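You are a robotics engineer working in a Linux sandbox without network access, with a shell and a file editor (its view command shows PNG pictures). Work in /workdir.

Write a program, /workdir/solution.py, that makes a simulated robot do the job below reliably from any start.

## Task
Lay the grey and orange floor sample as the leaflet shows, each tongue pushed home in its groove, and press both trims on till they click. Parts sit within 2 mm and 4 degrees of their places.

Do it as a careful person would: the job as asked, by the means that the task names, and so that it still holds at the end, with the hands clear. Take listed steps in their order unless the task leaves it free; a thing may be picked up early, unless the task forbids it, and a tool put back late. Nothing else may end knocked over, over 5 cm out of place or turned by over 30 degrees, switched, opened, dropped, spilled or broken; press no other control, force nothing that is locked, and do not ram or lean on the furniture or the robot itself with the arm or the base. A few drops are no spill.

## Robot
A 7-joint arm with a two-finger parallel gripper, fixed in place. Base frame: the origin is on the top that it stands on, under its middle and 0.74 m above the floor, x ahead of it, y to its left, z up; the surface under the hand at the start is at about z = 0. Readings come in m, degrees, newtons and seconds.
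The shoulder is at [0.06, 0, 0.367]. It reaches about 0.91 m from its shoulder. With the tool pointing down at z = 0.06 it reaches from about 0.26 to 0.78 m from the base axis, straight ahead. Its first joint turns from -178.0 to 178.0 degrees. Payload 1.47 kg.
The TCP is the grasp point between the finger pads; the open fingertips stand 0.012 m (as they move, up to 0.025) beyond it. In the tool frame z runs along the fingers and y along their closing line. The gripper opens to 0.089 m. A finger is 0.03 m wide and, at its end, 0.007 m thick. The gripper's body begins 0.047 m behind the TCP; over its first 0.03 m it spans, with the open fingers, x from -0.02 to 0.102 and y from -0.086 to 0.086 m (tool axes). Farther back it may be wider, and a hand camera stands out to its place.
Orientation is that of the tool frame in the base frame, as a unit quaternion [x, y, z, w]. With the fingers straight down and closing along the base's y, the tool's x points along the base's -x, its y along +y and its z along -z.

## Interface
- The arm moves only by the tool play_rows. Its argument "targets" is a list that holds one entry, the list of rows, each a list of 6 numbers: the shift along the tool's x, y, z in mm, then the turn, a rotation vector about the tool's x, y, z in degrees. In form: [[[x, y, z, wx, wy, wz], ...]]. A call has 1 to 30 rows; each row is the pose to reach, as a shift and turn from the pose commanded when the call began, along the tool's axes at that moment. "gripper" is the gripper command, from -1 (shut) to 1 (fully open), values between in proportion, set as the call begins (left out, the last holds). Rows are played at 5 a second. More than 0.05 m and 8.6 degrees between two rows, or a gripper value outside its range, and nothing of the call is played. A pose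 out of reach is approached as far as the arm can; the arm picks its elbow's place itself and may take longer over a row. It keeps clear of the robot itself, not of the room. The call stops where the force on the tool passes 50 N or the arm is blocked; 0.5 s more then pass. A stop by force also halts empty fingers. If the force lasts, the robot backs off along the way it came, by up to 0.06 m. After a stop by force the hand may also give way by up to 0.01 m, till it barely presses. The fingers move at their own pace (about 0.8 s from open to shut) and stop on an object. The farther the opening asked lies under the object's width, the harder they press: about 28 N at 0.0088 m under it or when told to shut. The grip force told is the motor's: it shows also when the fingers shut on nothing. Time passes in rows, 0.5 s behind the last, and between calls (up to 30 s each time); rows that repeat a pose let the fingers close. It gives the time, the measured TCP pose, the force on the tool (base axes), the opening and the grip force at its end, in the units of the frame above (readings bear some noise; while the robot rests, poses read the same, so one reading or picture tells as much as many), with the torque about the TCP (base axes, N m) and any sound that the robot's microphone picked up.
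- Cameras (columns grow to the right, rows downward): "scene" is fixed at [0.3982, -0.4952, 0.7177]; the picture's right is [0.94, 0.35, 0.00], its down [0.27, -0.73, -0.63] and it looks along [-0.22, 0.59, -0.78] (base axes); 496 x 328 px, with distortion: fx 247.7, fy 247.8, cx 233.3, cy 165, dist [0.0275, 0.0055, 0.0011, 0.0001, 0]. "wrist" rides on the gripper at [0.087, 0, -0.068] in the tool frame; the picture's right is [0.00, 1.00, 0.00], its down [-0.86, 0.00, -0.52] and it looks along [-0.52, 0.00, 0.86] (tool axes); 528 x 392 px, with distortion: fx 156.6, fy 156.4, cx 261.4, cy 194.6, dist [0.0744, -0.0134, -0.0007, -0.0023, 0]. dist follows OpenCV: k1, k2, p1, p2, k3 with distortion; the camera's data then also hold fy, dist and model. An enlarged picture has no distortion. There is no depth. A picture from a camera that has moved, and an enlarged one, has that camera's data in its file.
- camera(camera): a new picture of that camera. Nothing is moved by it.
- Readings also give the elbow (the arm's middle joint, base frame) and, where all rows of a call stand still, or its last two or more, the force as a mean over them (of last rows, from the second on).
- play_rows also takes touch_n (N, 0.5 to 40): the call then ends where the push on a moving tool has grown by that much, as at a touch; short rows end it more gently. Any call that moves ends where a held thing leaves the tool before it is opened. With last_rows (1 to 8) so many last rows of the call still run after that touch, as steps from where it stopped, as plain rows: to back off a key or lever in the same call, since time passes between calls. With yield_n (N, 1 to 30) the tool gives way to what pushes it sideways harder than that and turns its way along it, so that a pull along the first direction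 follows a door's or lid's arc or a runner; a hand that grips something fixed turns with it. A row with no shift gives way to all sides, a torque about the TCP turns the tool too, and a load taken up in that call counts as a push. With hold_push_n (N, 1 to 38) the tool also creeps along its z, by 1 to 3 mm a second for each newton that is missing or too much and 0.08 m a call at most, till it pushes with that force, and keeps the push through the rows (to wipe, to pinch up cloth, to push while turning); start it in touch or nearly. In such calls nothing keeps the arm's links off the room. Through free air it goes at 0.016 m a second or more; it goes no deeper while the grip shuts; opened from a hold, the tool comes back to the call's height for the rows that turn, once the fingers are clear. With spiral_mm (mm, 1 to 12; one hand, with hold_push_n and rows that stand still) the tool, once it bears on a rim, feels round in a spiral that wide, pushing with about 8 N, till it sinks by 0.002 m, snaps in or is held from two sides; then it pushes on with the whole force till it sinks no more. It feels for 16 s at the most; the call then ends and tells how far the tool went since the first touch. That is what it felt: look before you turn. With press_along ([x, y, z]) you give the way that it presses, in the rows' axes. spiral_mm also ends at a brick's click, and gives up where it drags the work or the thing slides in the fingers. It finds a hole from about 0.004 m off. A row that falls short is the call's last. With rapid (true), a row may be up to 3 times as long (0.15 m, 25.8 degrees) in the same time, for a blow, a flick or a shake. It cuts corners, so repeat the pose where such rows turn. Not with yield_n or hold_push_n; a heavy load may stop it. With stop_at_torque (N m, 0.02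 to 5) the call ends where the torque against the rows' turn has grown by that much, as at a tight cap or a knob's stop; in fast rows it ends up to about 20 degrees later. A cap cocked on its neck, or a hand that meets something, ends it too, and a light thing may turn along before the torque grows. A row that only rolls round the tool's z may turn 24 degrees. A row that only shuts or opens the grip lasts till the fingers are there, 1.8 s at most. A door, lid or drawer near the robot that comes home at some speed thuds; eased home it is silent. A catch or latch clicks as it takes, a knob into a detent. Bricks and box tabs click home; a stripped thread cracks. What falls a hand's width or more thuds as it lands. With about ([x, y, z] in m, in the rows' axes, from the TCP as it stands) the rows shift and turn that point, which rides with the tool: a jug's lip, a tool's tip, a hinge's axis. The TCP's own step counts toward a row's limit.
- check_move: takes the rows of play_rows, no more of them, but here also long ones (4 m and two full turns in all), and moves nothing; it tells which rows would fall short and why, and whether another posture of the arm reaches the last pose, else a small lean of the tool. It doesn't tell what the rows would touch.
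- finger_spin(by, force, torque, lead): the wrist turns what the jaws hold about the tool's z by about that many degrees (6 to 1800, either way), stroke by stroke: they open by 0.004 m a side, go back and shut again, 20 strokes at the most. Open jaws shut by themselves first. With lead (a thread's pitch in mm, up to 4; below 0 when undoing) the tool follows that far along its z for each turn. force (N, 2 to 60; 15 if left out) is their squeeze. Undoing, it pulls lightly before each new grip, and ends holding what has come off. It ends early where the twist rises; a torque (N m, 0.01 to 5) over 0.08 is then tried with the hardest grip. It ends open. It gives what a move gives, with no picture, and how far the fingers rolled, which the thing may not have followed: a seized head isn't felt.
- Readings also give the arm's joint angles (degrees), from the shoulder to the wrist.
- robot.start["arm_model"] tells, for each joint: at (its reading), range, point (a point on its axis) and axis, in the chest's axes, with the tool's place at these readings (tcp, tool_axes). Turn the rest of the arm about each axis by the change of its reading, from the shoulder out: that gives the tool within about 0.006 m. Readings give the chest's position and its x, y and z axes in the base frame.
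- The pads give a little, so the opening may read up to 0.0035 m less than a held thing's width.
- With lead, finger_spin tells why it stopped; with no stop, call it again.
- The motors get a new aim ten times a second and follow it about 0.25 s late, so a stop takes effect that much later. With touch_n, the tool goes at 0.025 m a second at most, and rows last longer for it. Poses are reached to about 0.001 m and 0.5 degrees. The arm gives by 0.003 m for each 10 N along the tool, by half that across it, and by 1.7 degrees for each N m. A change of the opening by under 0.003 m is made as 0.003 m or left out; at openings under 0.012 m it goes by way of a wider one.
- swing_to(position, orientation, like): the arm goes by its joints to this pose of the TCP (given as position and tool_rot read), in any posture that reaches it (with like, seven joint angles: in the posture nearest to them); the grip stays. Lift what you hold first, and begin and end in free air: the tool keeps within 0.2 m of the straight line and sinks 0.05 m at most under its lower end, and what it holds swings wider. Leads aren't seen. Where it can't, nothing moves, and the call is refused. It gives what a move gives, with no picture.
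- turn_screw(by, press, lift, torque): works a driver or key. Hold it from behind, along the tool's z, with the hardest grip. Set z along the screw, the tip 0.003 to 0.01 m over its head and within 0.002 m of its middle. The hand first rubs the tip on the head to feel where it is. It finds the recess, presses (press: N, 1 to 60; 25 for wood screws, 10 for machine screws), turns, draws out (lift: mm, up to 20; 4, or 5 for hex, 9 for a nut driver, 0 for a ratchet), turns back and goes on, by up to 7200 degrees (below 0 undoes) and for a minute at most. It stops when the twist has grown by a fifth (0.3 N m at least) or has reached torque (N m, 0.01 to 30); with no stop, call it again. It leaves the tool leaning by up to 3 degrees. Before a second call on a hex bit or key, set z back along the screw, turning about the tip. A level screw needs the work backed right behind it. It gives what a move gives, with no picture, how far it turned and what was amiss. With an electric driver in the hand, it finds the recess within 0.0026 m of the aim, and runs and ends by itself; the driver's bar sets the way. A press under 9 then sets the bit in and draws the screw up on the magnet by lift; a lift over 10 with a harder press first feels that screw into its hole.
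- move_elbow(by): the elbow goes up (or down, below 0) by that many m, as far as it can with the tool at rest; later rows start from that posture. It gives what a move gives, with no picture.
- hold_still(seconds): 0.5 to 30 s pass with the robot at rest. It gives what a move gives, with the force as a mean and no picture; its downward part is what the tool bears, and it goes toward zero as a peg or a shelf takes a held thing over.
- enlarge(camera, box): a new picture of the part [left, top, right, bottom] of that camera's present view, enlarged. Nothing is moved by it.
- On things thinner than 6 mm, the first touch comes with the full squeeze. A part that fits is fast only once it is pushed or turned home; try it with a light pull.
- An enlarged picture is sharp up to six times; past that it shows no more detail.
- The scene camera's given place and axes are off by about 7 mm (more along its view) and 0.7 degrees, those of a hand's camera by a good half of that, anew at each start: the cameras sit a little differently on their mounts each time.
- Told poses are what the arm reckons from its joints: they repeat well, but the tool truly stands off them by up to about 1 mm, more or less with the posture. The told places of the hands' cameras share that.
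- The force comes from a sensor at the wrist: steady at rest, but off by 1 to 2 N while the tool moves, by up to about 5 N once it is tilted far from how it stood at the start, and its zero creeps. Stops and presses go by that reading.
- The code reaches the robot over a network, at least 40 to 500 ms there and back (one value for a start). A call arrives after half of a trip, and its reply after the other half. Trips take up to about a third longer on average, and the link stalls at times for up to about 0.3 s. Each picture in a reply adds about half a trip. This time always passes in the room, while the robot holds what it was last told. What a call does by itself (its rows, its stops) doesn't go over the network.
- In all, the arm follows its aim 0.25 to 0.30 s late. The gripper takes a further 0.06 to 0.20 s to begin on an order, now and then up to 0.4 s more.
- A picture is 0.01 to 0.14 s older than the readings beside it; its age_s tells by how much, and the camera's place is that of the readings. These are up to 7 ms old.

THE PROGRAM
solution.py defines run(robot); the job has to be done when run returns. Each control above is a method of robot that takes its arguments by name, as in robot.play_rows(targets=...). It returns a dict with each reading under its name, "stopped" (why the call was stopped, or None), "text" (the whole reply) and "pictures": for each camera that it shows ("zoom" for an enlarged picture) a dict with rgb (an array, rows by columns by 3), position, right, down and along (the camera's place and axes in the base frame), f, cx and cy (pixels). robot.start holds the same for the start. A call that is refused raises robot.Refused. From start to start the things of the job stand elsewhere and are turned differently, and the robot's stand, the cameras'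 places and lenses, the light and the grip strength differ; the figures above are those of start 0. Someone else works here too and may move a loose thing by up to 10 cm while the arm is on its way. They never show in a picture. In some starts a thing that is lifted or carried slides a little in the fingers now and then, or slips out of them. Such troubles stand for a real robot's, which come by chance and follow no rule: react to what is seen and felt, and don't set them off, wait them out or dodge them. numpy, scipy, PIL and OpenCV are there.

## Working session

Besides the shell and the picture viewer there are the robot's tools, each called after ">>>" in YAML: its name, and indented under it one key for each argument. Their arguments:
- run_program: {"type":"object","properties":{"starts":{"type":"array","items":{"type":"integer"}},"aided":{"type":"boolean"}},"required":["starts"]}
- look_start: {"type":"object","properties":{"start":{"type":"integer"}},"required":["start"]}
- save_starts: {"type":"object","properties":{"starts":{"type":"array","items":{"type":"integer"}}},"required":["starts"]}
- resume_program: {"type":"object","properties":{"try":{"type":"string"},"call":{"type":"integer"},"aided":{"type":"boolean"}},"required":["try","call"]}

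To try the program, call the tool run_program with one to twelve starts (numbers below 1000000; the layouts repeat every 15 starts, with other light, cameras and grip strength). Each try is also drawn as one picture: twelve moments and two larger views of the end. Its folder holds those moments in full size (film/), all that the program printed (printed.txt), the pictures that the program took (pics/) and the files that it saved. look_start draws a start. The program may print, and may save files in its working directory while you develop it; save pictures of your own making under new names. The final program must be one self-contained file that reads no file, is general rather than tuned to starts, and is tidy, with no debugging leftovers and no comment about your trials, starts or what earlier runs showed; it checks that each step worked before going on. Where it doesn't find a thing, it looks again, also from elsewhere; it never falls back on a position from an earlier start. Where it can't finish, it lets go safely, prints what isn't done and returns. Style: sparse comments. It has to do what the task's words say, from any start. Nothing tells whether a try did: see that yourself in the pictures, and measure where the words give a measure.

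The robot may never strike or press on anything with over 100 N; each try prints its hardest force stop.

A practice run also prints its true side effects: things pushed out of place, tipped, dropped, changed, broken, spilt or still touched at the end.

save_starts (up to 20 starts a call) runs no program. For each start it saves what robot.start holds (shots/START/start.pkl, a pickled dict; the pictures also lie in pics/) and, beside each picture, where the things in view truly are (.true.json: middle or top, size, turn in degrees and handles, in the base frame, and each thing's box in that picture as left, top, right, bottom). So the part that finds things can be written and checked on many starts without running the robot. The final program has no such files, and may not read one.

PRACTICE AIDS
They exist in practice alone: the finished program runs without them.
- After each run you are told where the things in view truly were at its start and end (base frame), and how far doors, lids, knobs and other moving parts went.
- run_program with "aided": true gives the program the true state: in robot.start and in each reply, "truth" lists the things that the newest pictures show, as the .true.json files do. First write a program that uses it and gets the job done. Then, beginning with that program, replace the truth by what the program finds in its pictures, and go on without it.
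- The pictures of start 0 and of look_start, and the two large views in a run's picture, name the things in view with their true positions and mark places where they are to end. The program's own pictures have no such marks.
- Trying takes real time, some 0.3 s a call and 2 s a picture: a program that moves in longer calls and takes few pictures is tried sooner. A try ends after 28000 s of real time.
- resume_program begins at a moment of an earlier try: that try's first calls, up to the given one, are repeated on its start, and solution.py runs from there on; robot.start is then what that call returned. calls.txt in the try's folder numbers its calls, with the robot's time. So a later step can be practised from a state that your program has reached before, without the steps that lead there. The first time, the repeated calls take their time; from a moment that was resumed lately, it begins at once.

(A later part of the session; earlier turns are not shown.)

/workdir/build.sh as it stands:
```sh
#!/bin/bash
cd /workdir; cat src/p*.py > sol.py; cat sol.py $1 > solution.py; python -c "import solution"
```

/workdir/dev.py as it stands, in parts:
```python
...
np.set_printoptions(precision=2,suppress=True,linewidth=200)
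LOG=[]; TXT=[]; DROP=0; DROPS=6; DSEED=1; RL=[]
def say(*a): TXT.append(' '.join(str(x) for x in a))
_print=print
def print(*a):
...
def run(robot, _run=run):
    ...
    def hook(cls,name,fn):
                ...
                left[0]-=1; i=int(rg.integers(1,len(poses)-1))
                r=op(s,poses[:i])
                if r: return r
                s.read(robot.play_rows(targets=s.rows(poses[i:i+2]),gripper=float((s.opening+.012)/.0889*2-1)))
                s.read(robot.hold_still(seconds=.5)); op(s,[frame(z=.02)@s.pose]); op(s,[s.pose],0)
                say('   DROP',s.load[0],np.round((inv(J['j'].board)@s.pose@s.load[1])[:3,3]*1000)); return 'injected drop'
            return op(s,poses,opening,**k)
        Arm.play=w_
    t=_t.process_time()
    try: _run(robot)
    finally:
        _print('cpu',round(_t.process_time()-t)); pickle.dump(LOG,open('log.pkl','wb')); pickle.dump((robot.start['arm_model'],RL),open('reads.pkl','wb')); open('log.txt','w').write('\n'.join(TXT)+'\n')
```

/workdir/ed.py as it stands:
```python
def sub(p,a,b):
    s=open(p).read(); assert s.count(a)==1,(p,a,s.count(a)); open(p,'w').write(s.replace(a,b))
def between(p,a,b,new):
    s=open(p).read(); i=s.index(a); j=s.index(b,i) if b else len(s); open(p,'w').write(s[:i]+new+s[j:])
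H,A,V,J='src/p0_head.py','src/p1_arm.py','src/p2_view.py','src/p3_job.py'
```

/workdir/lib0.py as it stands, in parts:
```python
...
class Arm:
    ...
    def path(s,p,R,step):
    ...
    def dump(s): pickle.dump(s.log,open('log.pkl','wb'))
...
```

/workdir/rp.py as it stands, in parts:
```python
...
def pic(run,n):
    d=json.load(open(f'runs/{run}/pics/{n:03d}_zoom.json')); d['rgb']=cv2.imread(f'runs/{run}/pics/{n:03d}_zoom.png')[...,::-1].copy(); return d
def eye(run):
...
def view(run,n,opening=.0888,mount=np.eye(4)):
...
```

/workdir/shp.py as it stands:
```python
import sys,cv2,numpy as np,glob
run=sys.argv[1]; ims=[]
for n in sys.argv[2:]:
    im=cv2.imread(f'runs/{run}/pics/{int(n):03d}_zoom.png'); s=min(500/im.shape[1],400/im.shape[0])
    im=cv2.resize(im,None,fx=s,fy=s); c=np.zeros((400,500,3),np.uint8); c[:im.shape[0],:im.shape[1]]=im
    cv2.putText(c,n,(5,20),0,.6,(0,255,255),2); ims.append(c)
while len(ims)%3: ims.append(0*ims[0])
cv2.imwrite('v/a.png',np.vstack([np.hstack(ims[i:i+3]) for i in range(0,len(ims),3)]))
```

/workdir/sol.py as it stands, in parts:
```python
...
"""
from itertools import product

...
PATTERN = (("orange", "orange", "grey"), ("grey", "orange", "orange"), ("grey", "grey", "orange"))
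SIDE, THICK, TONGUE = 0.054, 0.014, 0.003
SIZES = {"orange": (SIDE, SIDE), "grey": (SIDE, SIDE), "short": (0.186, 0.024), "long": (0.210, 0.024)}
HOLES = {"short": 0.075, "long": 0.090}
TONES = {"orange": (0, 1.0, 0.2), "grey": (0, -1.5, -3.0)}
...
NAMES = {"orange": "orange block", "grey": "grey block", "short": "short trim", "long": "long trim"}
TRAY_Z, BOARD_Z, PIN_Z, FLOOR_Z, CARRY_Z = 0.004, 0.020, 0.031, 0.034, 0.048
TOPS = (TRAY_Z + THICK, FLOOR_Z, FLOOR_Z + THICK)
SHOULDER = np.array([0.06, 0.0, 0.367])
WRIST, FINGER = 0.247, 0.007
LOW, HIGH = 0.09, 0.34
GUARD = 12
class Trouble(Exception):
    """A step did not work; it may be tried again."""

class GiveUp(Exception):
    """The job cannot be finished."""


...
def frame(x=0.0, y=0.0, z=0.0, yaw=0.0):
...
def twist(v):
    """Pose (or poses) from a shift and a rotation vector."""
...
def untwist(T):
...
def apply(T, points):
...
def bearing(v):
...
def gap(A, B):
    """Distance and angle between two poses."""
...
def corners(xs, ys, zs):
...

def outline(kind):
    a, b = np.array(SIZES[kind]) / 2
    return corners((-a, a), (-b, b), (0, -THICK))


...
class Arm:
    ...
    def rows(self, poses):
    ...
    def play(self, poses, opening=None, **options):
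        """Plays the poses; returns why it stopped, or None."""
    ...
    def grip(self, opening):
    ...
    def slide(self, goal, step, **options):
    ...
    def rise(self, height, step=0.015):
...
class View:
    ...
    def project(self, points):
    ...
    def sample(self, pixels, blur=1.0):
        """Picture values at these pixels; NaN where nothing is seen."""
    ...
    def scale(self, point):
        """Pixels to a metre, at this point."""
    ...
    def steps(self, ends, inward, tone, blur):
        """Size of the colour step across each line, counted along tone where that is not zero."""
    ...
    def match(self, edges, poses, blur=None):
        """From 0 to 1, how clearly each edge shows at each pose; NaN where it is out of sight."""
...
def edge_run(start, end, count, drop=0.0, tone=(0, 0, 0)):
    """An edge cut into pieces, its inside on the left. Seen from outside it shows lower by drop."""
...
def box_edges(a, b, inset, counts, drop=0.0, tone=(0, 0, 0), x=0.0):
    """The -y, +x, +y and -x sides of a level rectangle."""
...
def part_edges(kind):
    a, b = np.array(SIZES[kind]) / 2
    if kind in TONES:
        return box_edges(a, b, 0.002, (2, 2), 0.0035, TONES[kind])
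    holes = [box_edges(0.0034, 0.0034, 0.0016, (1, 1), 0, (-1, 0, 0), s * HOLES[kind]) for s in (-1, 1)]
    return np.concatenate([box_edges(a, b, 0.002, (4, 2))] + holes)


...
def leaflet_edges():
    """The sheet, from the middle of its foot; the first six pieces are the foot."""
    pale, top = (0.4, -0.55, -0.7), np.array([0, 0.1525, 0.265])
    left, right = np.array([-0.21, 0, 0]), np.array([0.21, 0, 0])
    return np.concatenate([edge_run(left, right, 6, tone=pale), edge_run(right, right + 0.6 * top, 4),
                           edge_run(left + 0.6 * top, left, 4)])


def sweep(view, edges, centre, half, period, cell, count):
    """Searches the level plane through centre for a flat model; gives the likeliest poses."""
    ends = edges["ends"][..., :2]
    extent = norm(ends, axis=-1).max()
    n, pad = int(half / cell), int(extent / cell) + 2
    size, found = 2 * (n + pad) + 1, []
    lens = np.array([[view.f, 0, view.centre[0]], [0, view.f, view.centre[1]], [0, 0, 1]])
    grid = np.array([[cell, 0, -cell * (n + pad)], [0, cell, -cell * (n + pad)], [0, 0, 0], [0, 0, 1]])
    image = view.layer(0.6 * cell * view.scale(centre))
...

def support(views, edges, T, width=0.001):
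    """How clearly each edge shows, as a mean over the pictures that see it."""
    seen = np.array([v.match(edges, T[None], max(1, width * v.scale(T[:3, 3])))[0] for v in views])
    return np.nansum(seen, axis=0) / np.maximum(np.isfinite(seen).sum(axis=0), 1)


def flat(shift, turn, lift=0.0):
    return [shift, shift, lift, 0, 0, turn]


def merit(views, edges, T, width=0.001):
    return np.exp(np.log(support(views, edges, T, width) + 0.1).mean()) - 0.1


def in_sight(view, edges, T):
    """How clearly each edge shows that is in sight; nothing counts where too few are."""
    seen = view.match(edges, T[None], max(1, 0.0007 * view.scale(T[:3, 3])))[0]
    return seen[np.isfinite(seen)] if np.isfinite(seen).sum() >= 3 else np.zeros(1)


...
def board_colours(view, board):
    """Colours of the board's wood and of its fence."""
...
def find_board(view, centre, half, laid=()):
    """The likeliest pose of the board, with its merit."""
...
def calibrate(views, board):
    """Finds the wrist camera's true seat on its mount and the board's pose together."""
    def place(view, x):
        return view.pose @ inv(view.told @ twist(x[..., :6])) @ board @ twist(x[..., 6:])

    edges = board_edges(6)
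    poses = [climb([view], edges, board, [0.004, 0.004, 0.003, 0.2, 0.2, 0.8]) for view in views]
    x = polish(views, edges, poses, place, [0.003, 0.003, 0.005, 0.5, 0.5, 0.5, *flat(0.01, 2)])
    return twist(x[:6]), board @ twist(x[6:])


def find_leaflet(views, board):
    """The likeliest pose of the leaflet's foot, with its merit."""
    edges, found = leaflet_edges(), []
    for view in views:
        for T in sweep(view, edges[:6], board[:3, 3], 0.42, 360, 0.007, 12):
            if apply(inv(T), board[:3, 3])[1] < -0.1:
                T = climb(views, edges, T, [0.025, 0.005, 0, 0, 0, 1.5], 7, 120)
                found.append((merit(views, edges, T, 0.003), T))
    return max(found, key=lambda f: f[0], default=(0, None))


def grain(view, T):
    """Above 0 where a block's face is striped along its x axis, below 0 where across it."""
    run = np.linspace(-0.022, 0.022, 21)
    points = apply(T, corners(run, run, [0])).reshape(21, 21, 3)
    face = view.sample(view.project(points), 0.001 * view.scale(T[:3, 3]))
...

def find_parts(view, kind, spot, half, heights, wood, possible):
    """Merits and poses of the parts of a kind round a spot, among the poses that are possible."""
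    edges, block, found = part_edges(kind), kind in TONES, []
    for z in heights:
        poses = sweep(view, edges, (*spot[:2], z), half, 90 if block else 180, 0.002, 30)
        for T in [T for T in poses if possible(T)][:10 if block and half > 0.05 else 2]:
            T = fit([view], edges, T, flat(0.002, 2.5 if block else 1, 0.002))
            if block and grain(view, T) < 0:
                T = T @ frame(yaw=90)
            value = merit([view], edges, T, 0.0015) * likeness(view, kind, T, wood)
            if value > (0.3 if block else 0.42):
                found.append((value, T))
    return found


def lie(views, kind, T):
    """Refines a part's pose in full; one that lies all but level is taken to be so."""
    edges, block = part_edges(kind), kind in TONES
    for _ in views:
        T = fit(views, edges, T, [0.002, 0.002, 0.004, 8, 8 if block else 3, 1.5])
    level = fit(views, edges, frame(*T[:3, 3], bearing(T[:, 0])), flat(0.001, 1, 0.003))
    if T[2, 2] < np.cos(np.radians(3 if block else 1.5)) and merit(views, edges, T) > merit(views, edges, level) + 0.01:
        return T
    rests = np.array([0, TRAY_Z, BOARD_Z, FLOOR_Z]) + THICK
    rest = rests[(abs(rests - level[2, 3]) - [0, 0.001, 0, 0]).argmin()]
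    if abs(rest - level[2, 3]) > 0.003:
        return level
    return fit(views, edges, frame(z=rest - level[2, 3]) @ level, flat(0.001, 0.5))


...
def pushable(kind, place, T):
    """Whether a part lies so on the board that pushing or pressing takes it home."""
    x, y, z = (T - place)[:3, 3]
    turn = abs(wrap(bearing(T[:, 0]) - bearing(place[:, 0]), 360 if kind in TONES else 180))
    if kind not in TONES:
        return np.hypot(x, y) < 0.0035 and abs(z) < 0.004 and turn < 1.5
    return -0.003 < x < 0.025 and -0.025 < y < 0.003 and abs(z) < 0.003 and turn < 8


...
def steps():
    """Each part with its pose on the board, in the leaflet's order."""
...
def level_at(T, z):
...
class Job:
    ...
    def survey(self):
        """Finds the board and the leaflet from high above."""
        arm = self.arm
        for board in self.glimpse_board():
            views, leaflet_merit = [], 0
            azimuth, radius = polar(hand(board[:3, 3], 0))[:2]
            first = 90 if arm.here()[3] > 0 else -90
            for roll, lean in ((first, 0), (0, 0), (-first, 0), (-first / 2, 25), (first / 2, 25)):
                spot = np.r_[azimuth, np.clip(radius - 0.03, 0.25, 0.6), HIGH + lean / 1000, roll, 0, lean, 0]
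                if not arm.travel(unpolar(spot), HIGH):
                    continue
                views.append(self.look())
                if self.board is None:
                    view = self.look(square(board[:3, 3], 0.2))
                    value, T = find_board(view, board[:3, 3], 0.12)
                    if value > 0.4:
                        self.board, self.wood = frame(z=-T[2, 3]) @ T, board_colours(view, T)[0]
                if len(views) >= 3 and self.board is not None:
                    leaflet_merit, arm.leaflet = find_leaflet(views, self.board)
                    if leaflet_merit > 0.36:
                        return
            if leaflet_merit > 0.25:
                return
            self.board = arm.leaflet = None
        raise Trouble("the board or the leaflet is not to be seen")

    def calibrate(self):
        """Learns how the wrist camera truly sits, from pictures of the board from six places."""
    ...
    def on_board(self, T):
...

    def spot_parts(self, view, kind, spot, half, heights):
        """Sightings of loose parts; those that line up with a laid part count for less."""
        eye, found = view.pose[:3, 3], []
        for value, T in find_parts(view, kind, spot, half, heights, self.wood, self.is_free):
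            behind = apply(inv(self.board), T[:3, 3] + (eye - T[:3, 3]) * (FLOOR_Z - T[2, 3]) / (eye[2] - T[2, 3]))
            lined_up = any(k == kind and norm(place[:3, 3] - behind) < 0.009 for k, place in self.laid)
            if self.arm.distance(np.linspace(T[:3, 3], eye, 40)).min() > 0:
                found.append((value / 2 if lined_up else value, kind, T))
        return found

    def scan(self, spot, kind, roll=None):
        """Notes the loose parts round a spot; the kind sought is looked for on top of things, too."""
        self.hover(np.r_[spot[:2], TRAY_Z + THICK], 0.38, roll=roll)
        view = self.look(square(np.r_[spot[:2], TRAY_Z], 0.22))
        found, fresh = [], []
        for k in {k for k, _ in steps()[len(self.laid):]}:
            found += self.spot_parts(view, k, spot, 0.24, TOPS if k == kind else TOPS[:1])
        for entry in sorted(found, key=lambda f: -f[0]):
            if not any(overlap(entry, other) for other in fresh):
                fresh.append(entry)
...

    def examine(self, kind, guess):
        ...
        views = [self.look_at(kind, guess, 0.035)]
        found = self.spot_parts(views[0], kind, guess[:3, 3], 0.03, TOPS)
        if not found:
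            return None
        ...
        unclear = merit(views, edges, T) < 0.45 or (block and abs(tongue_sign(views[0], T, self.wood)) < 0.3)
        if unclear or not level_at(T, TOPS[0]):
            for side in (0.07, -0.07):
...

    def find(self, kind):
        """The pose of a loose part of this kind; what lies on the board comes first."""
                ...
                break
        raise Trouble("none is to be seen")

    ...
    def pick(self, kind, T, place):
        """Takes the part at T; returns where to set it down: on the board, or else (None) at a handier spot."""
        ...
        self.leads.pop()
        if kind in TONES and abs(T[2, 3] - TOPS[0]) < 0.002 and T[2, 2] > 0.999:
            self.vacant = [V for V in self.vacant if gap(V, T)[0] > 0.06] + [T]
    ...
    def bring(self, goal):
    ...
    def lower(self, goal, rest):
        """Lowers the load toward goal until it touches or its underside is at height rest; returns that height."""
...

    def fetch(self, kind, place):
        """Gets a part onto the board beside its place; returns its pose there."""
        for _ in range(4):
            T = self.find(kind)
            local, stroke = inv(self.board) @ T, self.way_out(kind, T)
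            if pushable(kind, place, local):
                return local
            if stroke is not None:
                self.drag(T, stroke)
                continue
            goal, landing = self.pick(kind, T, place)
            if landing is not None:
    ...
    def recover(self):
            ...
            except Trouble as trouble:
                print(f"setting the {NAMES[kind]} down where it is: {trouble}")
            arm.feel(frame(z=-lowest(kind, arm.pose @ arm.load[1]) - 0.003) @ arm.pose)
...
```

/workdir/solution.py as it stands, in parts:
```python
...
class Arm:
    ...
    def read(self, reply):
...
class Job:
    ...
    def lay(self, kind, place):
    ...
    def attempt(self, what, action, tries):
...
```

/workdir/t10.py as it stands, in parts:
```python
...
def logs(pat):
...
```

```bash
cd /workdir && python - <<'E'
from ed import *
sub(H,"from itertools import product","from itertools import combinations, product")
sub(H,"WRIST, FINGER = ","SHEET_FOOT, SHEET_RISE = np.array([0.21, 0, 0]), np.array([0, 0.1525, 0.265])\nWRIST, FINGER = ")
between(V,"    pale, top = (0.4","def sweep",'''    left, right, up = -SHEET_FOOT, SHEET_FOOT, 0.6 * SHEET_RISE
    return np.concatenate([edge_run(left, right, 6, tone=(0.4, -0.55, -0.7)), edge_run(right, right + up, 4),
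                           edge_run(left + up, left, 4)])


''')
between(V,"def support(","def flat(","")
between(V,"def merit(","def in_sight",'''def merit(views, edges, T, width=0.001, unseen=0.0):
    """How clearly the edges show, each in the pictures that see it; one that none sees counts as unseen."""
    seen = np.array([v.match(edges, T[None], max(1, width * v.scale(T[:3, 3])))[0] for v in views])
    count = np.isfinite(seen).sum(axis=0)
    clear = np.where(count, np.nansum(seen, axis=0) / np.maximum(count, 1), unseen)
    return np.exp(np.log(clear + 0.1).mean()) - 0.1


''')
sub(V,'''"""Finds the wrist camera's true seat on its mount and the board's pose together."""''','''"""Finds the wrist camera's true seat on its mount and the board's pose together, and corrects the views."""''')
sub(V,"""    return twist(x[:6]), board @ twist(x[6:])
""","""    for view in views:
        view.pose = view.told @ twist(x[:6])
    return twist(x[:6]), board @ twist(x[6:])


def agreement(views, points):
    \"\"\"From -1 to 1, how alike the pattern on a grid of points looks in the pictures.\"\"\"
    slopes = [np.diff(view.sample(view.project(points), 3), axis=1).ravel() for view in views]
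    pairs = np.hstack([np.array(pair) for pair in combinations(slopes, 2)])
    a, b = pairs[:, np.isfinite(pairs).all(axis=0)]
    return a @ b / (norm(a) * norm(b) + 1e-6)
""")
sub(V,"""    edges, found = leaflet_edges(), []
""","""    edges, found = leaflet_edges(), []
    sheet = np.linspace(0.03, 0.97, 30)[:, None, None] * SHEET_RISE + np.linspace(-0.95, 0.95, 41)[:, None] * SHEET_FOOT
""")
sub(V,"found.append((merit(views, edges, T, 0.003), T))","found.append((merit(views, edges, T, 0.003, 0.2) * agreement(views, apply(T, sheet)), T))")
sub(J,"""            for view in views:
                view.pose = view.told @ self.mount
""","")
sub(J,"""                    leaflet_merit, arm.leaflet = find_leaflet(views, self.board)
""","""                    _, self.board = calibrate(views, self.board)
                    leaflet_merit, arm.leaflet = find_leaflet(views, self.board)
""")
sub(J,"if leaflet_merit > 0.25:","if leaflet_merit > 0.28:")
E
./build.sh; grep -n "support" sol.py; awk 'length>120' sol.py
cat > t59.py <<'E'
from rp import *
import pickle
from multiprocessing import Pool
np.set_printoptions(precision=2,suppress=True,linewidth=200)
truth,D=pickle.load(open('v/survey.pkl','rb'))
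def one(s):
    cv2.setNumThreads(1)
    run,full,z=D[s]; t=truth[s%15]; V=[view(run,n) for n in full]
    L=S.frame(*t['leaflet'][:2],0,t['leaflet'][2])@S.frame(0,-.0965); Bt=S.frame(*t['board'][:2],0,t['board'][2])
    val,T=S.find_board(view(run,z),np.r_[t['board'][:2],.02],.12); B0=S.frame(z=-T[2,3])@T
    _,B=S.calibrate(V,B0); val,T=S.find_leaflet(V,B); d=np.linalg.inv(L)@T
    return [val,s,d[0,3]*1e3,d[1,3]*1e3,S.bearing(d[:,0]),S.gap(B0,Bt)[0]*1e3,S.gap(B,Bt)[0]*1e3]
if __name__=='__main__':
    with Pool(2) as p: R=np.array(p.map(one,sorted(D)))
    print(np.percentile(R,(0,10,50,90,100),axis=0))
E
python t59.py
ls runs/034_start103/pics | grep png | sort -n | tr '\n' ' ' | sed 's/_zoom.png//g' | cut -c300-800
```

```text
[[  0.45   0.    -3.53  -1.62  -0.97   0.75   0.12]
 [  0.5   10.6   -1.65  -0.3   -0.51   2.16   0.39]
 [  0.61  61.    -0.23   0.91  -0.08   3.83   0.8 ]
 [  0.7   95.4    1.58   2.23   0.25   7.38   1.54]
 [  0.73 104.     4.86   5.63   0.93  12.33   2.36]]
 458 468 469 499 500 504 505 511 521 522 552 553 557 558 564 574 575 602 603 607 608 614 623 624 657 658 662 666 670 671 676 686 687 714 715 720 721 728 768 772 776 780 785 789 793 799 803 808 813 817 823 827 832 836 841 845 850 860 866 869 872 876 882 886 891 895 901 905 909 915 921 926 932 936 941 945 949 954 960 965 970 977 983 987 992 997 1002 1006 1011 1015 1022 1026 1031 1035 1040 1043 1048 1055 1059 1064 1068 1072 1077 1082 1087 1093 
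```

```bash
cd /workdir && sed -n '700,775p' runs/034_start103/calls.txt | tr '\n' ';'; python shp.py 034_start103 714 720 721 728 768 772 776 780 785
```

```text
700 947.5 s play_rows;701 948.8 s play_rows;702 950.1 s play_rows;703 951.3 s play_rows;704 952.2 s play_rows;705 953.5 s play_rows;706 954.4 s play_rows;707 955.6 s play_rows;708 956.5 s play_rows;709 962.7 s swing_to;710 962.9 s check_move;711 964.7 s play_rows;712 965.7 s play_rows;713 966.1 s enlarge;714 973.0 s check_move;715 977.1 s play_rows;716 978.0 s play_rows;717 978.1 s enlarge;718 986.1 s check_move;719 990.8 s play_rows;720 993.1 s play_rows;721 993.2 s enlarge;722 1000.4 s check_move;723 1003.5 s play_rows;724 1004.4 s play_rows;725 1004.5 s enlarge;726 1011.3 s check_move;727 1013.4 s play_rows;728 1014.3 s play_rows;729 1014.4 s enlarge;730 1015.5 s check_move;731 1017.0 s play_rows;732 1017.9 s play_rows;733 1018.0 s enlarge;734 1025.0 s check_move;735 1029.1 s play_rows;736 1030.0 s play_rows;737 1030.1 s enlarge;738 1037.4 s check_move;739 1042.0 s play_rows;740 1043.9 s play_rows;741 1044.8 s play_rows;742 1045.0 s enlarge;743 1052.0 s check_move;744 1056.3 s play_rows;745 1057.2 s play_rows;746 1057.3 s enlarge;747 1064.3 s check_move;748 1068.9 s play_rows;749 1070.0 s play_rows;750 1070.1 s enlarge;751 1077.2 s check_move;752 1081.8 s play_rows;753 1082.7 s play_rows;754 1083.6 s play_rows;755 1083.7 s enlarge;756 1089.5 s check_move;757 1094.0 s play_rows;758 1094.9 s play_rows;759 1095.0 s enlarge;760 1101.0 s check_move;761 1105.6 s play_rows;762 1107.5 s play_rows;763 1108.4 s play_rows;764 1108.6 s enlarge;765 1115.2 s check_move;766 1118.0 s play_rows;767 1118.9 s play_rows;768 1119.0 s enlarge;769 1125.4 s check_move;770 1128.3 s play_rows;771 1129.2 s play_rows;772 1129.3 s enlarge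;773 1135.3 s check_move;774 1139.0 s play_rows;775 1140.2 s swing_to;
```

View /workdir/v/a.png

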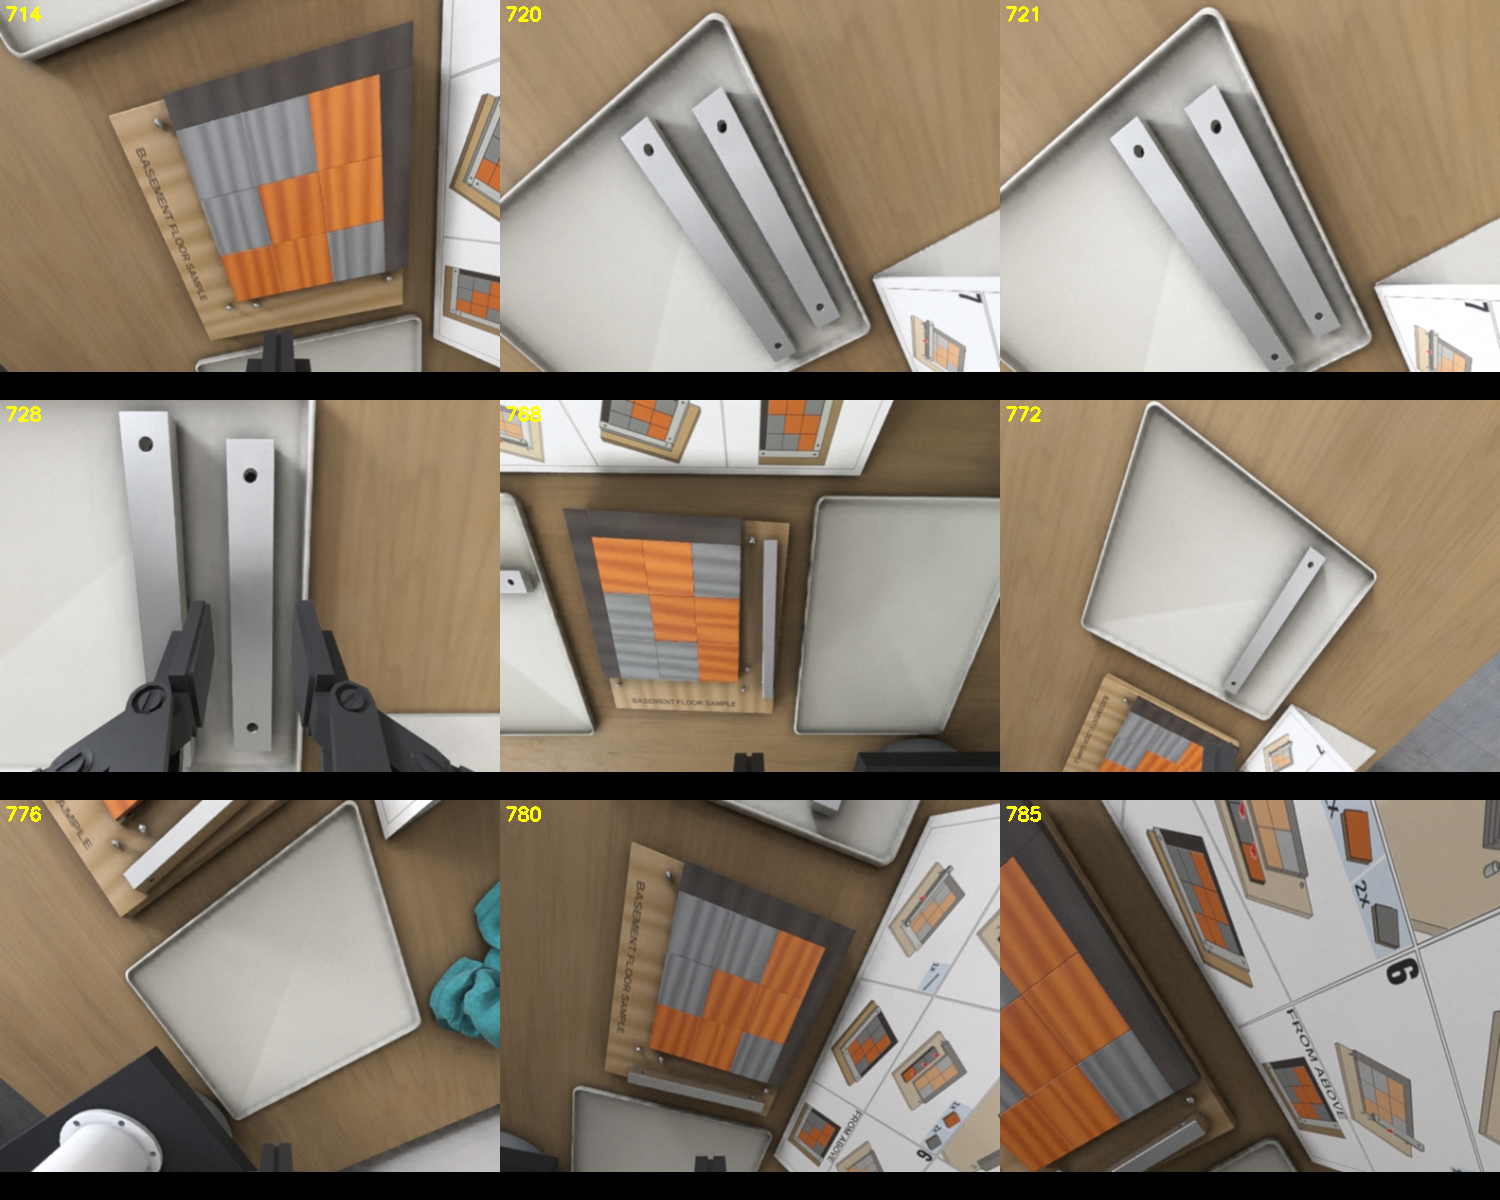

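```bash
cd /workdir && sed -n '662,713p' runs/034_start103/calls.txt | tr '\n' ';'; echo; grep -h -B1 -A0 "left the tool" runs/0{24,25,32}*/log.txt | grep STOP | cut -c1-200
```

```text
662 897.1 s enlarge;663 897.6 s check_move;664 900.4 s play_rows;665 901.4 s play_rows;666 902.8 s swing_to;667 903.0 s enlarge;668 904.4 s enlarge;669 904.8 s check_move;670 907.2 s play_rows;671 908.1 s play_rows;672 909.4 s play_rows;673 911.0 s play_rows;674 911.2 s enlarge;675 912.7 s play_rows;676 913.6 s play_rows;677 916.3 s play_rows;678 917.5 s play_rows;679 919.4 s play_rows;680 920.3 s play_rows;681 920.4 s check_move;682 925.1 s play_rows;683 927.0 s play_rows;684 927.2 s check_move;685 930.7 s play_rows;686 932.0 s play_rows;687 932.9 s play_rows;688 934.2 s play_rows;689 935.0 s play_rows;690 936.3 s play_rows;691 937.6 s play_rows;692 938.8 s play_rows;693 939.7 s play_rows;694 941.0 s play_rows;695 941.8 s play_rows;696 943.1 s play_rows;697 944.1 s play_rows;698 945.4 s play_rows;699 946.6 s play_rows;700 947.5 s play_rows;701 948.8 s play_rows;702 950.1 s play_rows;703 951.3 s play_rows;704 952.2 s play_rows;705 953.5 s play_rows;706 954.4 s play_rows;707 955.6 s play_rows;708 956.5 s play_rows;709 962.7 s swing_to;710 962.9 s check_move;711 964.7 s play_rows;712 965.7 s play_rows;713 966.1 s enlarge;
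    STOP stopped in row 6: the held thing left the tool; the commanded pose is now the measured one [-0.1  0.4  0.1] z 71 ['play', 'slide', 'pick', 'fetch', 'lay']
    STOP stopped in row 5: the held thing left the tool; the commanded pose is now the measured one [0.  0.9 0.1] z 76 ['play', 'follow', 'travel', 'travel_to_best', 'bring']
    STOP stopped in row 5: the held thing left the tool; the commanded pose is now the measured one [ 0.1 -0.3  0.2] z 75 ['play', 'follow', 'travel', 'travel_to_best', 'bring']
    STOP stopped in row 5: the held thing left the tool; the commanded pose is now the measured one [-0.3  0.4 -0.2] z 83 ['play', 'follow', 'travel', 'travel_to_best', 'bring']
    STOP stopped in row 7: the held thing left the tool; the commanded pose is now the measured one [-0.8 -0.2  0.5] z 71 ['play', 'follow', 'travel', 'travel_to_best', 'bring']
    STOP stopped in row 1: the held thing left the tool; the commanded pose is now the measured one [ 0.2  0.7 -0.5] z 72 ['play', 'follow', 'travel', 'travel_to_best', 'bring']
    STOP stopped in row 6: the held thing left the tool; the commanded pose is now the measured one [ 0.1 -0.3  1.1] z 71 ['play', 'follow', 'travel', 'travel_to_best', 'bring']
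    STOP stopped in row 1: the held thing left the tool; the commanded pose is now the measured one [ 0.  -0.3  0.2] z 74 ['play', 'settle', 'follow', 'travel', 'travel_to_best']
    STOP stopped in row 5: the held thing left the tool; the commanded pose is now the measured one [ 0.  -0.1  0.1] z 76 ['play', 'slide', 'pick', 'fetch', 'lay']
    STOP stopped in row 5: the held thing left the tool; the commanded pose is now the measured one [-0.1  0.2 -0.6] z 76 ['play', 'slide', 'pick', 'fetch', 'lay']
    STOP stopped in row 17: the held thing left the tool; the commanded pose is now the measured one [ 0.3 -0.2 -0.2] z 75 ['play', 'follow', 'travel', 'travel_to_best', 'bring']
    STOP stopped in row 14: the held thing left the tool; the commanded pose is now the measured one [-0.1 -0.3  0.6] z 72 ['play', 'follow', 'travel', 'travel_to_best', 'bring']
    STOP stopped in row 5: the held thing left the tool; the commanded pose is now the measured one [ 0.1 -0.5  0.1] z 61 ['play', 'slide', 'pick', 'fetch', 'lay']
```

```bash
cd /workdir && grep -n "DROP\|short\|long" runs/026_start14/log.txt | cut -c1-170 | head -20; grep -n "DROP\|!!" runs/026_start69/log.txt | cut -c1-170 | head -12; python - <<'E'
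from t10 import *
for run in('026_start14','026_start69'):
    L=list(logs(run))[0][1]; last=None
    for i,l in enumerate(L):
        if len(l['laid'])>=9:
            for t in l['truth'] or []:
                if 'edge trim' in t['name'] and t['tilt']>5:
                    k=(t['name'],tuple(t['centre']))
                    if k!=last: print(run,i,l['tag'],{a:b for a,b in t.items() if a!='box'},np.round(S.apply(np.linalg.inv(l['board']),t['centre']),3),S.bearing(l['board'][:,0])); last=k
E
```

```text
57:   DROP orange [-73. 118.  83.]
92:   DROP orange [-105.  104.   83.]
107:   DROP grey [-65. -90.  82.]
132:   DROP orange [-25. -24.  83.]
151:9 examine #115 short (array([ 631.54, -438.29,   18.  ]), -1, 0.0)
158:!! laying the short trim: the part is not home
160:9 examine #125 short (array([ 301.17, -168.89,   38.8 ]), 178, 12.5)
162:!! laying the short trim: stopped in row 4: the held thing left the tool; the commanded pose is now the measured one
165:9 examine #132 short (array([ 301.35, -168.67,   37.7 ]), 179, 11.0)
172:!! laying the short trim: the part is not home
175:9 examine #142 short (array([ 301.4 , -169.61,   38.6 ]), 178, 11.9)
182:!! laying the short trim: the part is not home
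184:9 examine #152 short (array([ 301.96, -168.62,   38.43]), 178, 13.4)
186:   DROP short [80. 25. 85.]
187:!! laying the short trim: injected drop
196:!! laying the short trim: none is to be seen
205:!! laying the short trim: none is to be seen
213:!! laying the short trim: none is to be seen
219:9 examine #179 short None
225:!! laying the short trim: none is to be seen
46:!! laying the orange block: the part is no longer where it was
50:   DROP orange [ -46. -147.   83.]
51:!! laying the orange block: injected drop
110:   DROP orange [  64. -143.   83.]
111:!! laying the orange block: injected drop
125:   DROP short [102.  70.  83.]
126:!! laying the short trim: injected drop
145:!! laying the short trim: the part does not go down on the board
176:!! laying the short trim: the part is not home
204:!! laying the short trim: the part is not home
241:!! laying the short trim: the part is not home
270:!! laying the short trim: the part is not home
026_start14 120 overview.board {'name': 'short edge trim', 'centre': [0.302, -0.17, 0.032], 'size': [0.024, 0.186, 0.014], 'yaw': -92.0, 'tilt': 11, 'foot_top_z': [0.02, 0.044]} [0.08 0.03 0.03] 88.1889101231989
026_start14 147 overview.board {'name': 'short edge trim', 'centre': [0.303, -0.17, 0.032], 'size': [0.024, 0.186, 0.014], 'yaw': -92.0, 'tilt': 13, 'foot_top_z': [0.021, 0.044]} [0.08 0.03 0.03] 88.18414021038082
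026_start14 155 scan {'name': 'short edge trim', 'centre': [0.302, -0.15, 0.032], 'size': [0.024, 0.186, 0.014], 'yaw': 97.0, 'tilt': 90, 'foot_top_z': [0.02, 0.044]} [0.1  0.03 0.03] 88.18337853059174
026_start69 96 scan {'name': 'short edge trim', 'centre': [0.527, -0.476, 0.016], 'size': [0.024, 0.186, 0.014], 'yaw': 99.0, 'tilt': 174, 'foot_top_z': [0.0, 0.033]} [0.15 0.12 0.02] -82.28967891676443
026_start69 100 check_load {'name': 'short edge trim', 'centre': [0.425, -0.414, 0.06], 'size': [0.024, 0.186, 0.014], 'yaw': 98.0, 'tilt': 175, 'foot_top_z': [0.045, 0.076]} [0.08 0.02 0.06] -82.28967891676443
026_start69 102 check_load {'name': 'short edge trim', 'centre': [0.429, -0.414, 0.057], 'size': [0.024, 0.186, 0.014], 'yaw': 98.0, 'tilt': 180, 'foot_top_z': [0.05, 0.064]} [0.08 0.03 0.06] -82.24855216631694
026_start69 103 set_down.board {'name': 'short edge trim', 'centre': [0.429, -0.413, 0.057], 'size': [0.024, 0.186, 0.014], 'yaw': 98.0, 'tilt': 180, 'foot_top_z': [0.05, 0.064]} [0.08 0.03 0.06] -82.24855216631694
026_start69 104 check_load {'name': 'short edge trim', 'centre': [0.428, -0.413, 0.056], 'size': [0.024, 0.186, 0.014], 'yaw': 98.0, 'tilt': 180, 'foot_top_z': [0.049, 0.063]} [0.08 0.03 0.06] -82.26589701861175
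026_start69 106 check_load {'name': 'short edge trim', 'centre': [0.428, -0.414, 0.055], 'size': [0.024, 0.186, 0.014], 'yaw': 98.0, 'tilt': 180, 'foot_top_z': [0.048, 0.063]} [0.08 0.03 0.06] -82.2656747100535
026_start69 108 check_load {'name': 'short edge trim', 'centre': [0.428, -0.414, 0.056], 'size': [0.024, 0.186, 0.014], 'yaw': 98.0, 'tilt': 180, 'foot_top_z': [0.048, 0.063]} [0.08 0.03 0.06] -82.25882462752188
026_start69 110 scan {'name': 'short edge trim', 'centre': [0.531, -0.476, 0.017], 'size': [0.024, 0.186, 0.014], 'yaw': 99.0, 'tilt': 174, 'foot_top_z': [0.0, 0.033]} [0.15 0.12 0.02] -82.25856206957282
026_start69 116 check_load {'name': 'short edge trim', 'centre': [0.429, -0.413, 0.055], 'size': [0.024, 0.186, 0.014], 'yaw': 98.0, 'tilt': 179, 'foot_top_z': [0.048, 0.062]} [0.08 0.03 0.06] -82.25856206957282
026_start69 118 overview.board {'name': 'short edge trim', 'centre': [0.428, -0.413, 0.027], 'size': [0.024, 0.186, 0.014], 'yaw': 98.0, 'tilt': 180, 'foot_top_z': [0.02, 0.034]} [0.08 0.03 0.03] -82.26986952193162
026_start69 120 overview.board {'name': 'short edge trim', 'centre': [0.429, -0.413, 0.027], 'size': [0.024, 0.186, 0.014], 'yaw': 98.0, 'tilt': 180, 'foot_top_z': [0.02, 0.034]} [0.08 0.03 0.03] -82.27549967670299
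026_start69 124 overview.board {'name': 'short edge trim', 'centre': [0.429, -0.414, 0.027], 'size': [0.024, 0.186, 0.014], 'yaw': 98.0, 'tilt': 180, 'foot_top_z': [0.02, 0.034]} [0.08 0.03 0.03] -82.25871500033469
026_start69 132 overview.board {'name': 'short edge trim', 'centre': [0.43, -0.414, 0.027], 'size': [0.024, 0.186, 0.014], 'yaw': 98.0, 'tilt': 180, 'foot_top_z': [0.02, 0.034]} [0.08 0.03 0.03] -82.26110276888221
026_start69 138 scan {'name': 'short edge trim', 'centre': [0.429, -0.413, 0.027], 'size': [0.024, 0.186, 0.014], 'yaw': 98.0, 'tilt': 180, 'foot_top_z': [0.02, 0.034]} [0.08 0.03 0.03] -82.23083215919006
026_start69 144 overview.board {'name': 'short edge trim', 'centre': [0.43, -0.414, 0.027], 'size': [0.024, 0.186, 0.014], 'yaw': 98.0, 'tilt': 180, 'foot_top_z': [0.02, 0.034]} [0.08 0.03 0.03] -82.23866044406847
026_start69 170 overview.board {'name': 'short edge trim', 'centre': [0.431, -0.415, 0.027], 'size': [0.024, 0.186, 0.014], 'yaw': 98.0, 'tilt': 180, 'foot_top_z': [0.02, 0.034]} [0.08 0.03 0.03] -82.18456741622794
```

```bash
cd /workdir && python - <<'E'
from ed import *
sub(H,"SIDE, THICK, TONGUE = 0.054, 0.014, 0.003","SIDE, THICK, TONGUE, TRIM = 0.054, 0.014, 0.003, 0.024")
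sub(H,'''"short": (0.186, 0.024), "long": (0.210, 0.024)}''','''"short": (0.186, TRIM), "long": (0.210, TRIM),
         "short on edge": (0.186, THICK), "long on edge": (0.210, THICK)}''')
sub(H,"TOPS = (TRAY_Z + THICK, FLOOR_Z, FLOOR_Z + THICK)","RESTS = (TRAY_Z, BOARD_Z, FLOOR_Z)")
sub(H,'''class GiveUp(''','''class NotSeen(Trouble):
    """The search for a part has found none."""


class GiveUp(''')
sub(H,'''def outline(kind):
    a, b = np.array(SIZES[kind]) / 2
    return corners((-a, a), (-b, b), (0, -THICK))
''','''def on_edge(kind):
    return kind.endswith("on edge")


def tallness(kind):
    return TRIM if on_edge(kind) else THICK


def outline(kind):
    a, b = np.array(SIZES[kind]) / 2
    return corners((-a, a), (-b, b), (0, -tallness(kind)))
''')
sub(V,'''    holes = [box_edges(0.0034''','''    if on_edge(kind):
        return box_edges(a, b, 0.002, (4, 2))
    holes = [box_edges(0.0034''')
sub(V,"def find_parts(view, kind, spot, half, heights, wood, possible):","def find_parts(view, kind, spot, half, rests, wood, possible):")
sub(V,'''    for z in heights:
        poses = sweep(view, edges, (*spot[:2], z), half,''','''    for rest in rests:
        poses = sweep(view, edges, (*spot[:2], rest + tallness(kind)), half,''')
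sub(V,"rests = np.array([0, TRAY_Z, BOARD_Z, FLOOR_Z]) + THICK","rests = np.r_[0, RESTS] + tallness(kind)")
sub(J,'''    if kind not in TONES:
        outward =''','''    if on_edge(kind):
        return [frame(-0.015, 0.015, FLOOR_Z + TRIM, yaw) for yaw in range(0, 360, 90)]
    if kind not in TONES:
        outward =''')
sub(J,"def spot_parts(self, view, kind, spot, half, heights):","def spot_parts(self, view, kind, spot, half, rests):")
sub(J,"find_parts(view, kind, spot, half, heights, self.wood","find_parts(view, kind, spot, half, rests, self.wood")
sub(J,"for k in {k for k, _ in steps()[len(self.laid):]}:","for k in {kind, *(k for k, _ in steps()[len(self.laid):])}:")
sub(J,"TOPS if k == kind else TOPS[:1]","RESTS if k == kind else [TRAY_Z]")
sub(J,"0.03, TOPS)","0.03, RESTS)")
sub(J,"level_at(T, TOPS[0])","level_at(T, TRAY_Z + THICK)")
sub(J,"abs(T[2, 3] - TOPS[0])","abs(T[2, 3] - TRAY_Z - THICK)")
sub(J,'raise Trouble("none is to be seen")','raise NotSeen("none is to be seen")')
sub(J,'''    def fetch(self, kind, place):''','''    def tip_back(self, kind, place):
        """Stands a trim that has rolled onto its narrow side on the laid floor, and tips it flat again."""
        arm, lost = self.arm, self.last_held
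        self.leads.append(lost[:3, 3])
        T = self.find(kind)
        # Its top faces the way it has rolled.
        rolled = (T - (self.board if self.on_board(T) else lost))[:3, 3]
        goal, _ = self.pick(kind, T @ frame(yaw=180 * (rolled @ T[:3, 1] < 0)), place)
        self.bring(goal)
        self.lower(goal, FLOOR_Z - 0.003)
        arm.grip(0.04)
        arm.load = None
        self.leads.append(goal[:3, 3])
        arm.slide(frame(*(-0.03 * goal[:3, 1])) @ arm.pose, 0.003, touch_n=GUARD)
        arm.rise(0.03)

    def fetch(self, kind, place):''')
sub(J,'''            T = self.find(kind)
            local, stroke''','''            try:
                T = self.find(kind)
            except NotSeen:
                if kind in TONES or self.last_held is None:
                    raise
                self.tip_back(f"{kind} on edge", place)
                continue
            local, stroke''')
sub(J,'''print(f"setting the {NAMES[kind]} down where it is: {trouble}")''','''print(f"setting the part down where it is: {trouble}")''')
E
./build.sh; grep -n "TOPS" sol.py; awk 'length>120' sol.py
ls runs/034_start103/pics | grep png | sort -n | tr '\n' ' ' | sed 's/_zoom.png//g' | cut -c1-120
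cat > t60.py <<'E'
from rp import *
import pickle
np.set_printoptions(precision=4,suppress=True,linewidth=200)
truth,D=pickle.load(open('v/survey.pkl','rb')); run,full,z=D[103]; t=truth[103%15]
import glob,os
ns=sorted(int(os.path.basename(p).split('_')[0]) for p in glob.glob(f'runs/{run}/pics/*_zoom.json'))
cal=[n for n in ns if n>full[-1]][:6]
vz=view(run,z); val,T=S.find_board(vz,np.r_[t['board'][:2],.02],.12); wood=S.board_colours(vz,T)[0]
mount,B=S.calibrate([view(run,n) for n in cal],S.frame(z=-T[2,3])@T); L=S.frame(*t['leaflet'][:2],0,t['leaflet'][2])@S.frame(0,-.0965)
pickle.dump(dict(board=B,mount=mount,wood=wood,leaflet=L),open('v/st103.pkl','wb')); print(B[:2,3],S.untwist(mount))
for n in (768,772,776,780,789,793,799):
    v=view(run,n,0,mount)
    F=S.find_parts(v,'short on edge',np.array([.3,-.3,0]),.24,S.RESTS,wood,lambda T:True)
    print(n,[(round(a,2),T[:3,3],round(S.bearing(T[:,0]))) for a,T in F])
E
python t60.py
```

```text
000_scene.png 000_wrist.png 002 003 008 009 013 017 022 028 033 037 042 046 052 057 058 064 075 076 124 125 130 131 139 
[ 0.3798 -0.2953] [ 0.0017  0.0037 -0.0019  0.2351  0.1297  0.2154]
768 [(np.float64(0.49), array([ 0.2761, -0.4559,  0.0262]), 0), (np.float64(0.71), array([ 0.276 , -0.3   ,  0.0439]), 91), (np.float64(0.45), array([ 0.2727, -0.4524,  0.0429]), 0), (np.float64(0.57), array([ 0.2772, -0.3065,  0.058 ]), 91)]
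772 []
776 []
780 [(np.float64(0.47), array([ 0.2805, -0.4508,  0.0268]), 180), (np.float64(0.71), array([ 0.2752, -0.3   ,  0.0443]), 91), (np.float64(0.67), array([ 0.2824, -0.3035,  0.06  ]), 91), (np.float64(0.45), array([ 0.3638, -0.5778,  0.0506]), 65)]
789 [(np.float64(0.56), array([ 0.2729, -0.297 ,  0.0324]), 91), (np.float64(0.45), array([ 0.2727, -0.3217,  0.0299]), 91), (np.float64(0.64), array([ 0.2758, -0.3006,  0.0443]), 91), (np.float64(0.57), array([ 0.2792, -0.3116,  0.0578]), 91), (np.float64(0.43), array([ 0.3333, -0.4832,  0.0566]), 179)]
793 []
799 []
```

```bash
cd /workdir && cat > mkres2.py <<'E'
# resume solution from a saved state: mkres2.py STATE nLaid lost(0/1) [extra file]
import sys,pickle,numpy as np,subprocess
l=pickle.load(open(sys.argv[1],'rb')); n=int(sys.argv[2]); lost=int(sys.argv[3])
subprocess.run(['./build.sh','dev.py'])
A=lambda x:'np.array(%r)'%np.array(x).tolist()
s=open('solution.py').read()
s+=f'''
def _work(self):
    self.board,self.mount,self.wood,self.arm.leaflet={A(l['board'])},{A(l['mount'])},{A(l['wood'])},{A(l['leaflet'])}
    self.laid=steps()[:{n}]
    if {lost}: self.last_held=self.board@steps()[{n}][1]; self.leads=[self.last_held[:3,3]]
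    for kind, place in steps()[len(self.laid):]:
        self.attempt(f"laying the {{NAMES[kind]}}", lambda: self.lay(kind, place), 4)
        self.laid.append((kind, place))
        self.arm.clicked, self.last_held = False, None
Job.work=_work
_r=run
def run(robot):
    st=robot.start
    st['pictures']={{c:robot.camera(camera=c)['pictures'][c] for c in('scene','wrist')}}
    _r(robot); _print('\\n'.join(t[:150] for t in TXT if 'nofollow' not in t and not t.startswith('  board')))
'''
if len(sys.argv)>4: s+=open(sys.argv[4]).read()
open('solution.py','w').write(s)
E
python mkres2.py v/st103.pkl 9 1; tail -15 solution.py | cut -c1-160
```

```text
def _work(self):
    self.board,self.mount,self.wood,self.arm.leaflet=np.array([[-0.9992176274902391, -0.03954912025289105, 0.0, 0.3797969823496363], [0.03954912025289105, -0.99
    self.laid=steps()[:9]
    if 1: self.last_held=self.board@steps()[9][1]; self.leads=[self.last_held[:3,3]]
    for kind, place in steps()[len(self.laid):]:
        self.attempt(f"laying the {NAMES[kind]}", lambda: self.lay(kind, place), 4)
        self.laid.append((kind, place))
        self.arm.clicked, self.last_held = False, None
Job.work=_work
_r=run
def run(robot):
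    st=robot.start
    st['pictures']={c:robot.camera(camera=c)['pictures'][c] for c in('scene','wrist')}
    _r(robot); _print('\n'.join(t[:150] for t in TXT if 'nofollow' not in t and not t.startswith('  board')))
```

>>> resume_program:
  try: "034_start103"
  call: 708
  aided: true

```text
start 103: the program ran to its end; ended at 1030 s after 159 calls; force stops 0; side effects: trim short is still touched; picture: runs/035_start103/film.png
truly, at the start (base frame, m): sample board middle [0.379, -0.295, 0.017], turned 178.0 degrees; orange floor block middle [0.152, -0.189, 0.011], turned 180.0 degrees; orange floor block middle [0.052, -0.185, 0.011], turned -90.0 degrees; grey floor block middle [0.732, -0.189, 0.011], turned 180.0 degrees; grey floor block middle [0.632, -0.189, 0.011], turned 180.0 degrees; orange floor block middle [0.148, -0.282, 0.011], turned 90.0 degrees; orange floor block middle [0.055, -0.37, 0.011], turned -109.0 degrees; grey floor block middle [0.732, -0.278, 0.011], turned -90.0 degrees; grey floor block middle [0.632, -0.282, 0.011], turned 180.0 degrees; orange floor block middle [0.148, -0.375, 0.011], turned 90.0 degrees; long edge trim middle [0.68, -0.35, 0.011], turned 180.0 degrees; short edge trim middle [0.68, -0.402, 0.011], turned -90.0 degrees; trim tray middle [0.68, -0.28, 0.006], turned 180.0 degrees
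truly, at the end (base frame, m): sample board middle [0.379, -0.295, 0.017], turned 178.0 degrees; orange floor block middle [0.214, -0.275, 0.017], turned -73.0 degrees; orange floor block middle [0.447, -0.368, 0.027], turned 178.0 degrees; grey floor block middle [0.45, -0.314, 0.027], turned 178.0 degrees; grey floor block middle [0.397, -0.258, 0.027], turned 178.0 degrees; orange floor block middle [0.393, -0.366, 0.027], turned 178.0 degrees; orange floor block middle [0.395, -0.312, 0.027], turned 178.0 degrees; grey floor block middle [0.339, -0.364, 0.027], turned 178.0 degrees; grey floor block middle [0.452, -0.26, 0.027], turned 178.0 degrees; orange floor block middle [0.341, -0.31, 0.027], turned 178.0 degrees; long edge trim middle [0.68, -0.35, 0.011], turned 180.0 degrees; short edge trim middle [0.299, -0.343, 0.362], turned -120.0 degrees; floor sample leaflet middle [0.39, -0.55, 0.133], turned 180.0 degrees; block tray middle [0.1, -0.28, 0.006], turned 180.0 degrees
Stopped: laying the short trim failed 4 times. Not done: short trim, long trim.
cpu 2
!! laying the short trim: it found no way there; nothing moved
!! laying the short trim: it found no way there; nothing moved
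!! laying the short trim: it found no way there; nothing moved
!! while recovering: it found no way there; nothing moved
!! laying the short trim: it found no way there; nothing moved
!! Stopped: laying the short trim failed 4 times. Not done: short trim, long trim.
```

```bash
cd /workdir && python - <<'E'
from ed import *
sub('dev.py',"DROP=0; DROPS=6;","DROP=0; TDROP=2; DROPS=6;")
sub('dev.py',"    t=_t.process_time()\n","""    if TDROP:
        ob=Job.bring; rg2=np.random.default_rng(int(abs(robot.start['pictures']['wrist']['f'])*1e3)+DSEED); cnt={}
        def w_b(s,goal):
            k=s.arm.load[0]
            if k in HOLES and _i.stack()[1].function=='set_down' and cnt.get(k,0)<TDROP:
                cnt[k]=cnt.get(k,0)+1; d=rg2.uniform(-.004,.014); a=s.arm
                ob(s,frame(*(s.board[:3,:3]@([d,0,0] if k=='short' else [0,-d,0])))@goal@frame(yaw=rg2.normal()*2))
                a.read(robot.play_rows(targets=a.rows([a.pose]*2),gripper=float((a.opening+.012)/.0889*2-1)))
                a.read(robot.hold_still(seconds=.5)); a.play([frame(z=.02)@a.pose]); a.play([a.pose],0)
                tt=[t for t in robot.camera(camera='wrist').get('truth',[]) if k+' edge' in t['name']]
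                say('   DROP',k,round(d*1000,1),[(np.round(apply(inv(s.board),t['centre'])*1000),t['tilt']) for t in tt]); raise Trouble('injected drop')
            return ob(s,goal)
        Job.bring=w_b
    hook(Job,'tip_back',lambda s,a,r,p:say('  TIPPED',[(np.round(apply(inv(s.board),t['centre'])*1000),t['tilt']) for t in robot.camera(camera='wrist').get('truth',[]) if a[0].split()[0]+' edge' in t['name']]))
    t=_t.process_time()
""")
E
./build.sh dev.py; cat sm.sh
```

```text
#!/bin/bash
grep "!!\|STOP\|DROP" runs/$1_*/log.txt | grep -v "is laid and\|no longer where\|!!.*held thing\|injected" | sed 's/; the commanded pose is now the measured one//; s/log.txt//' | cut -c10-170 ; python st.py $1;  for d in runs/$1_*; do echo -n "${d#*_start}: $(grep -c "feel push" $d/log.txt) $(grep -c inspect $d/log.txt) $(grep -c "examine.*None" $d/log.txt) $(grep -c nofollow $d/log.txt) $(grep -c unwind $d/log.txt) $(grep -c "board.*False" $d/log.txt) | "; done; echo; echo "(false pushes, inspects, None, nofollow, unwind, board false)"
```

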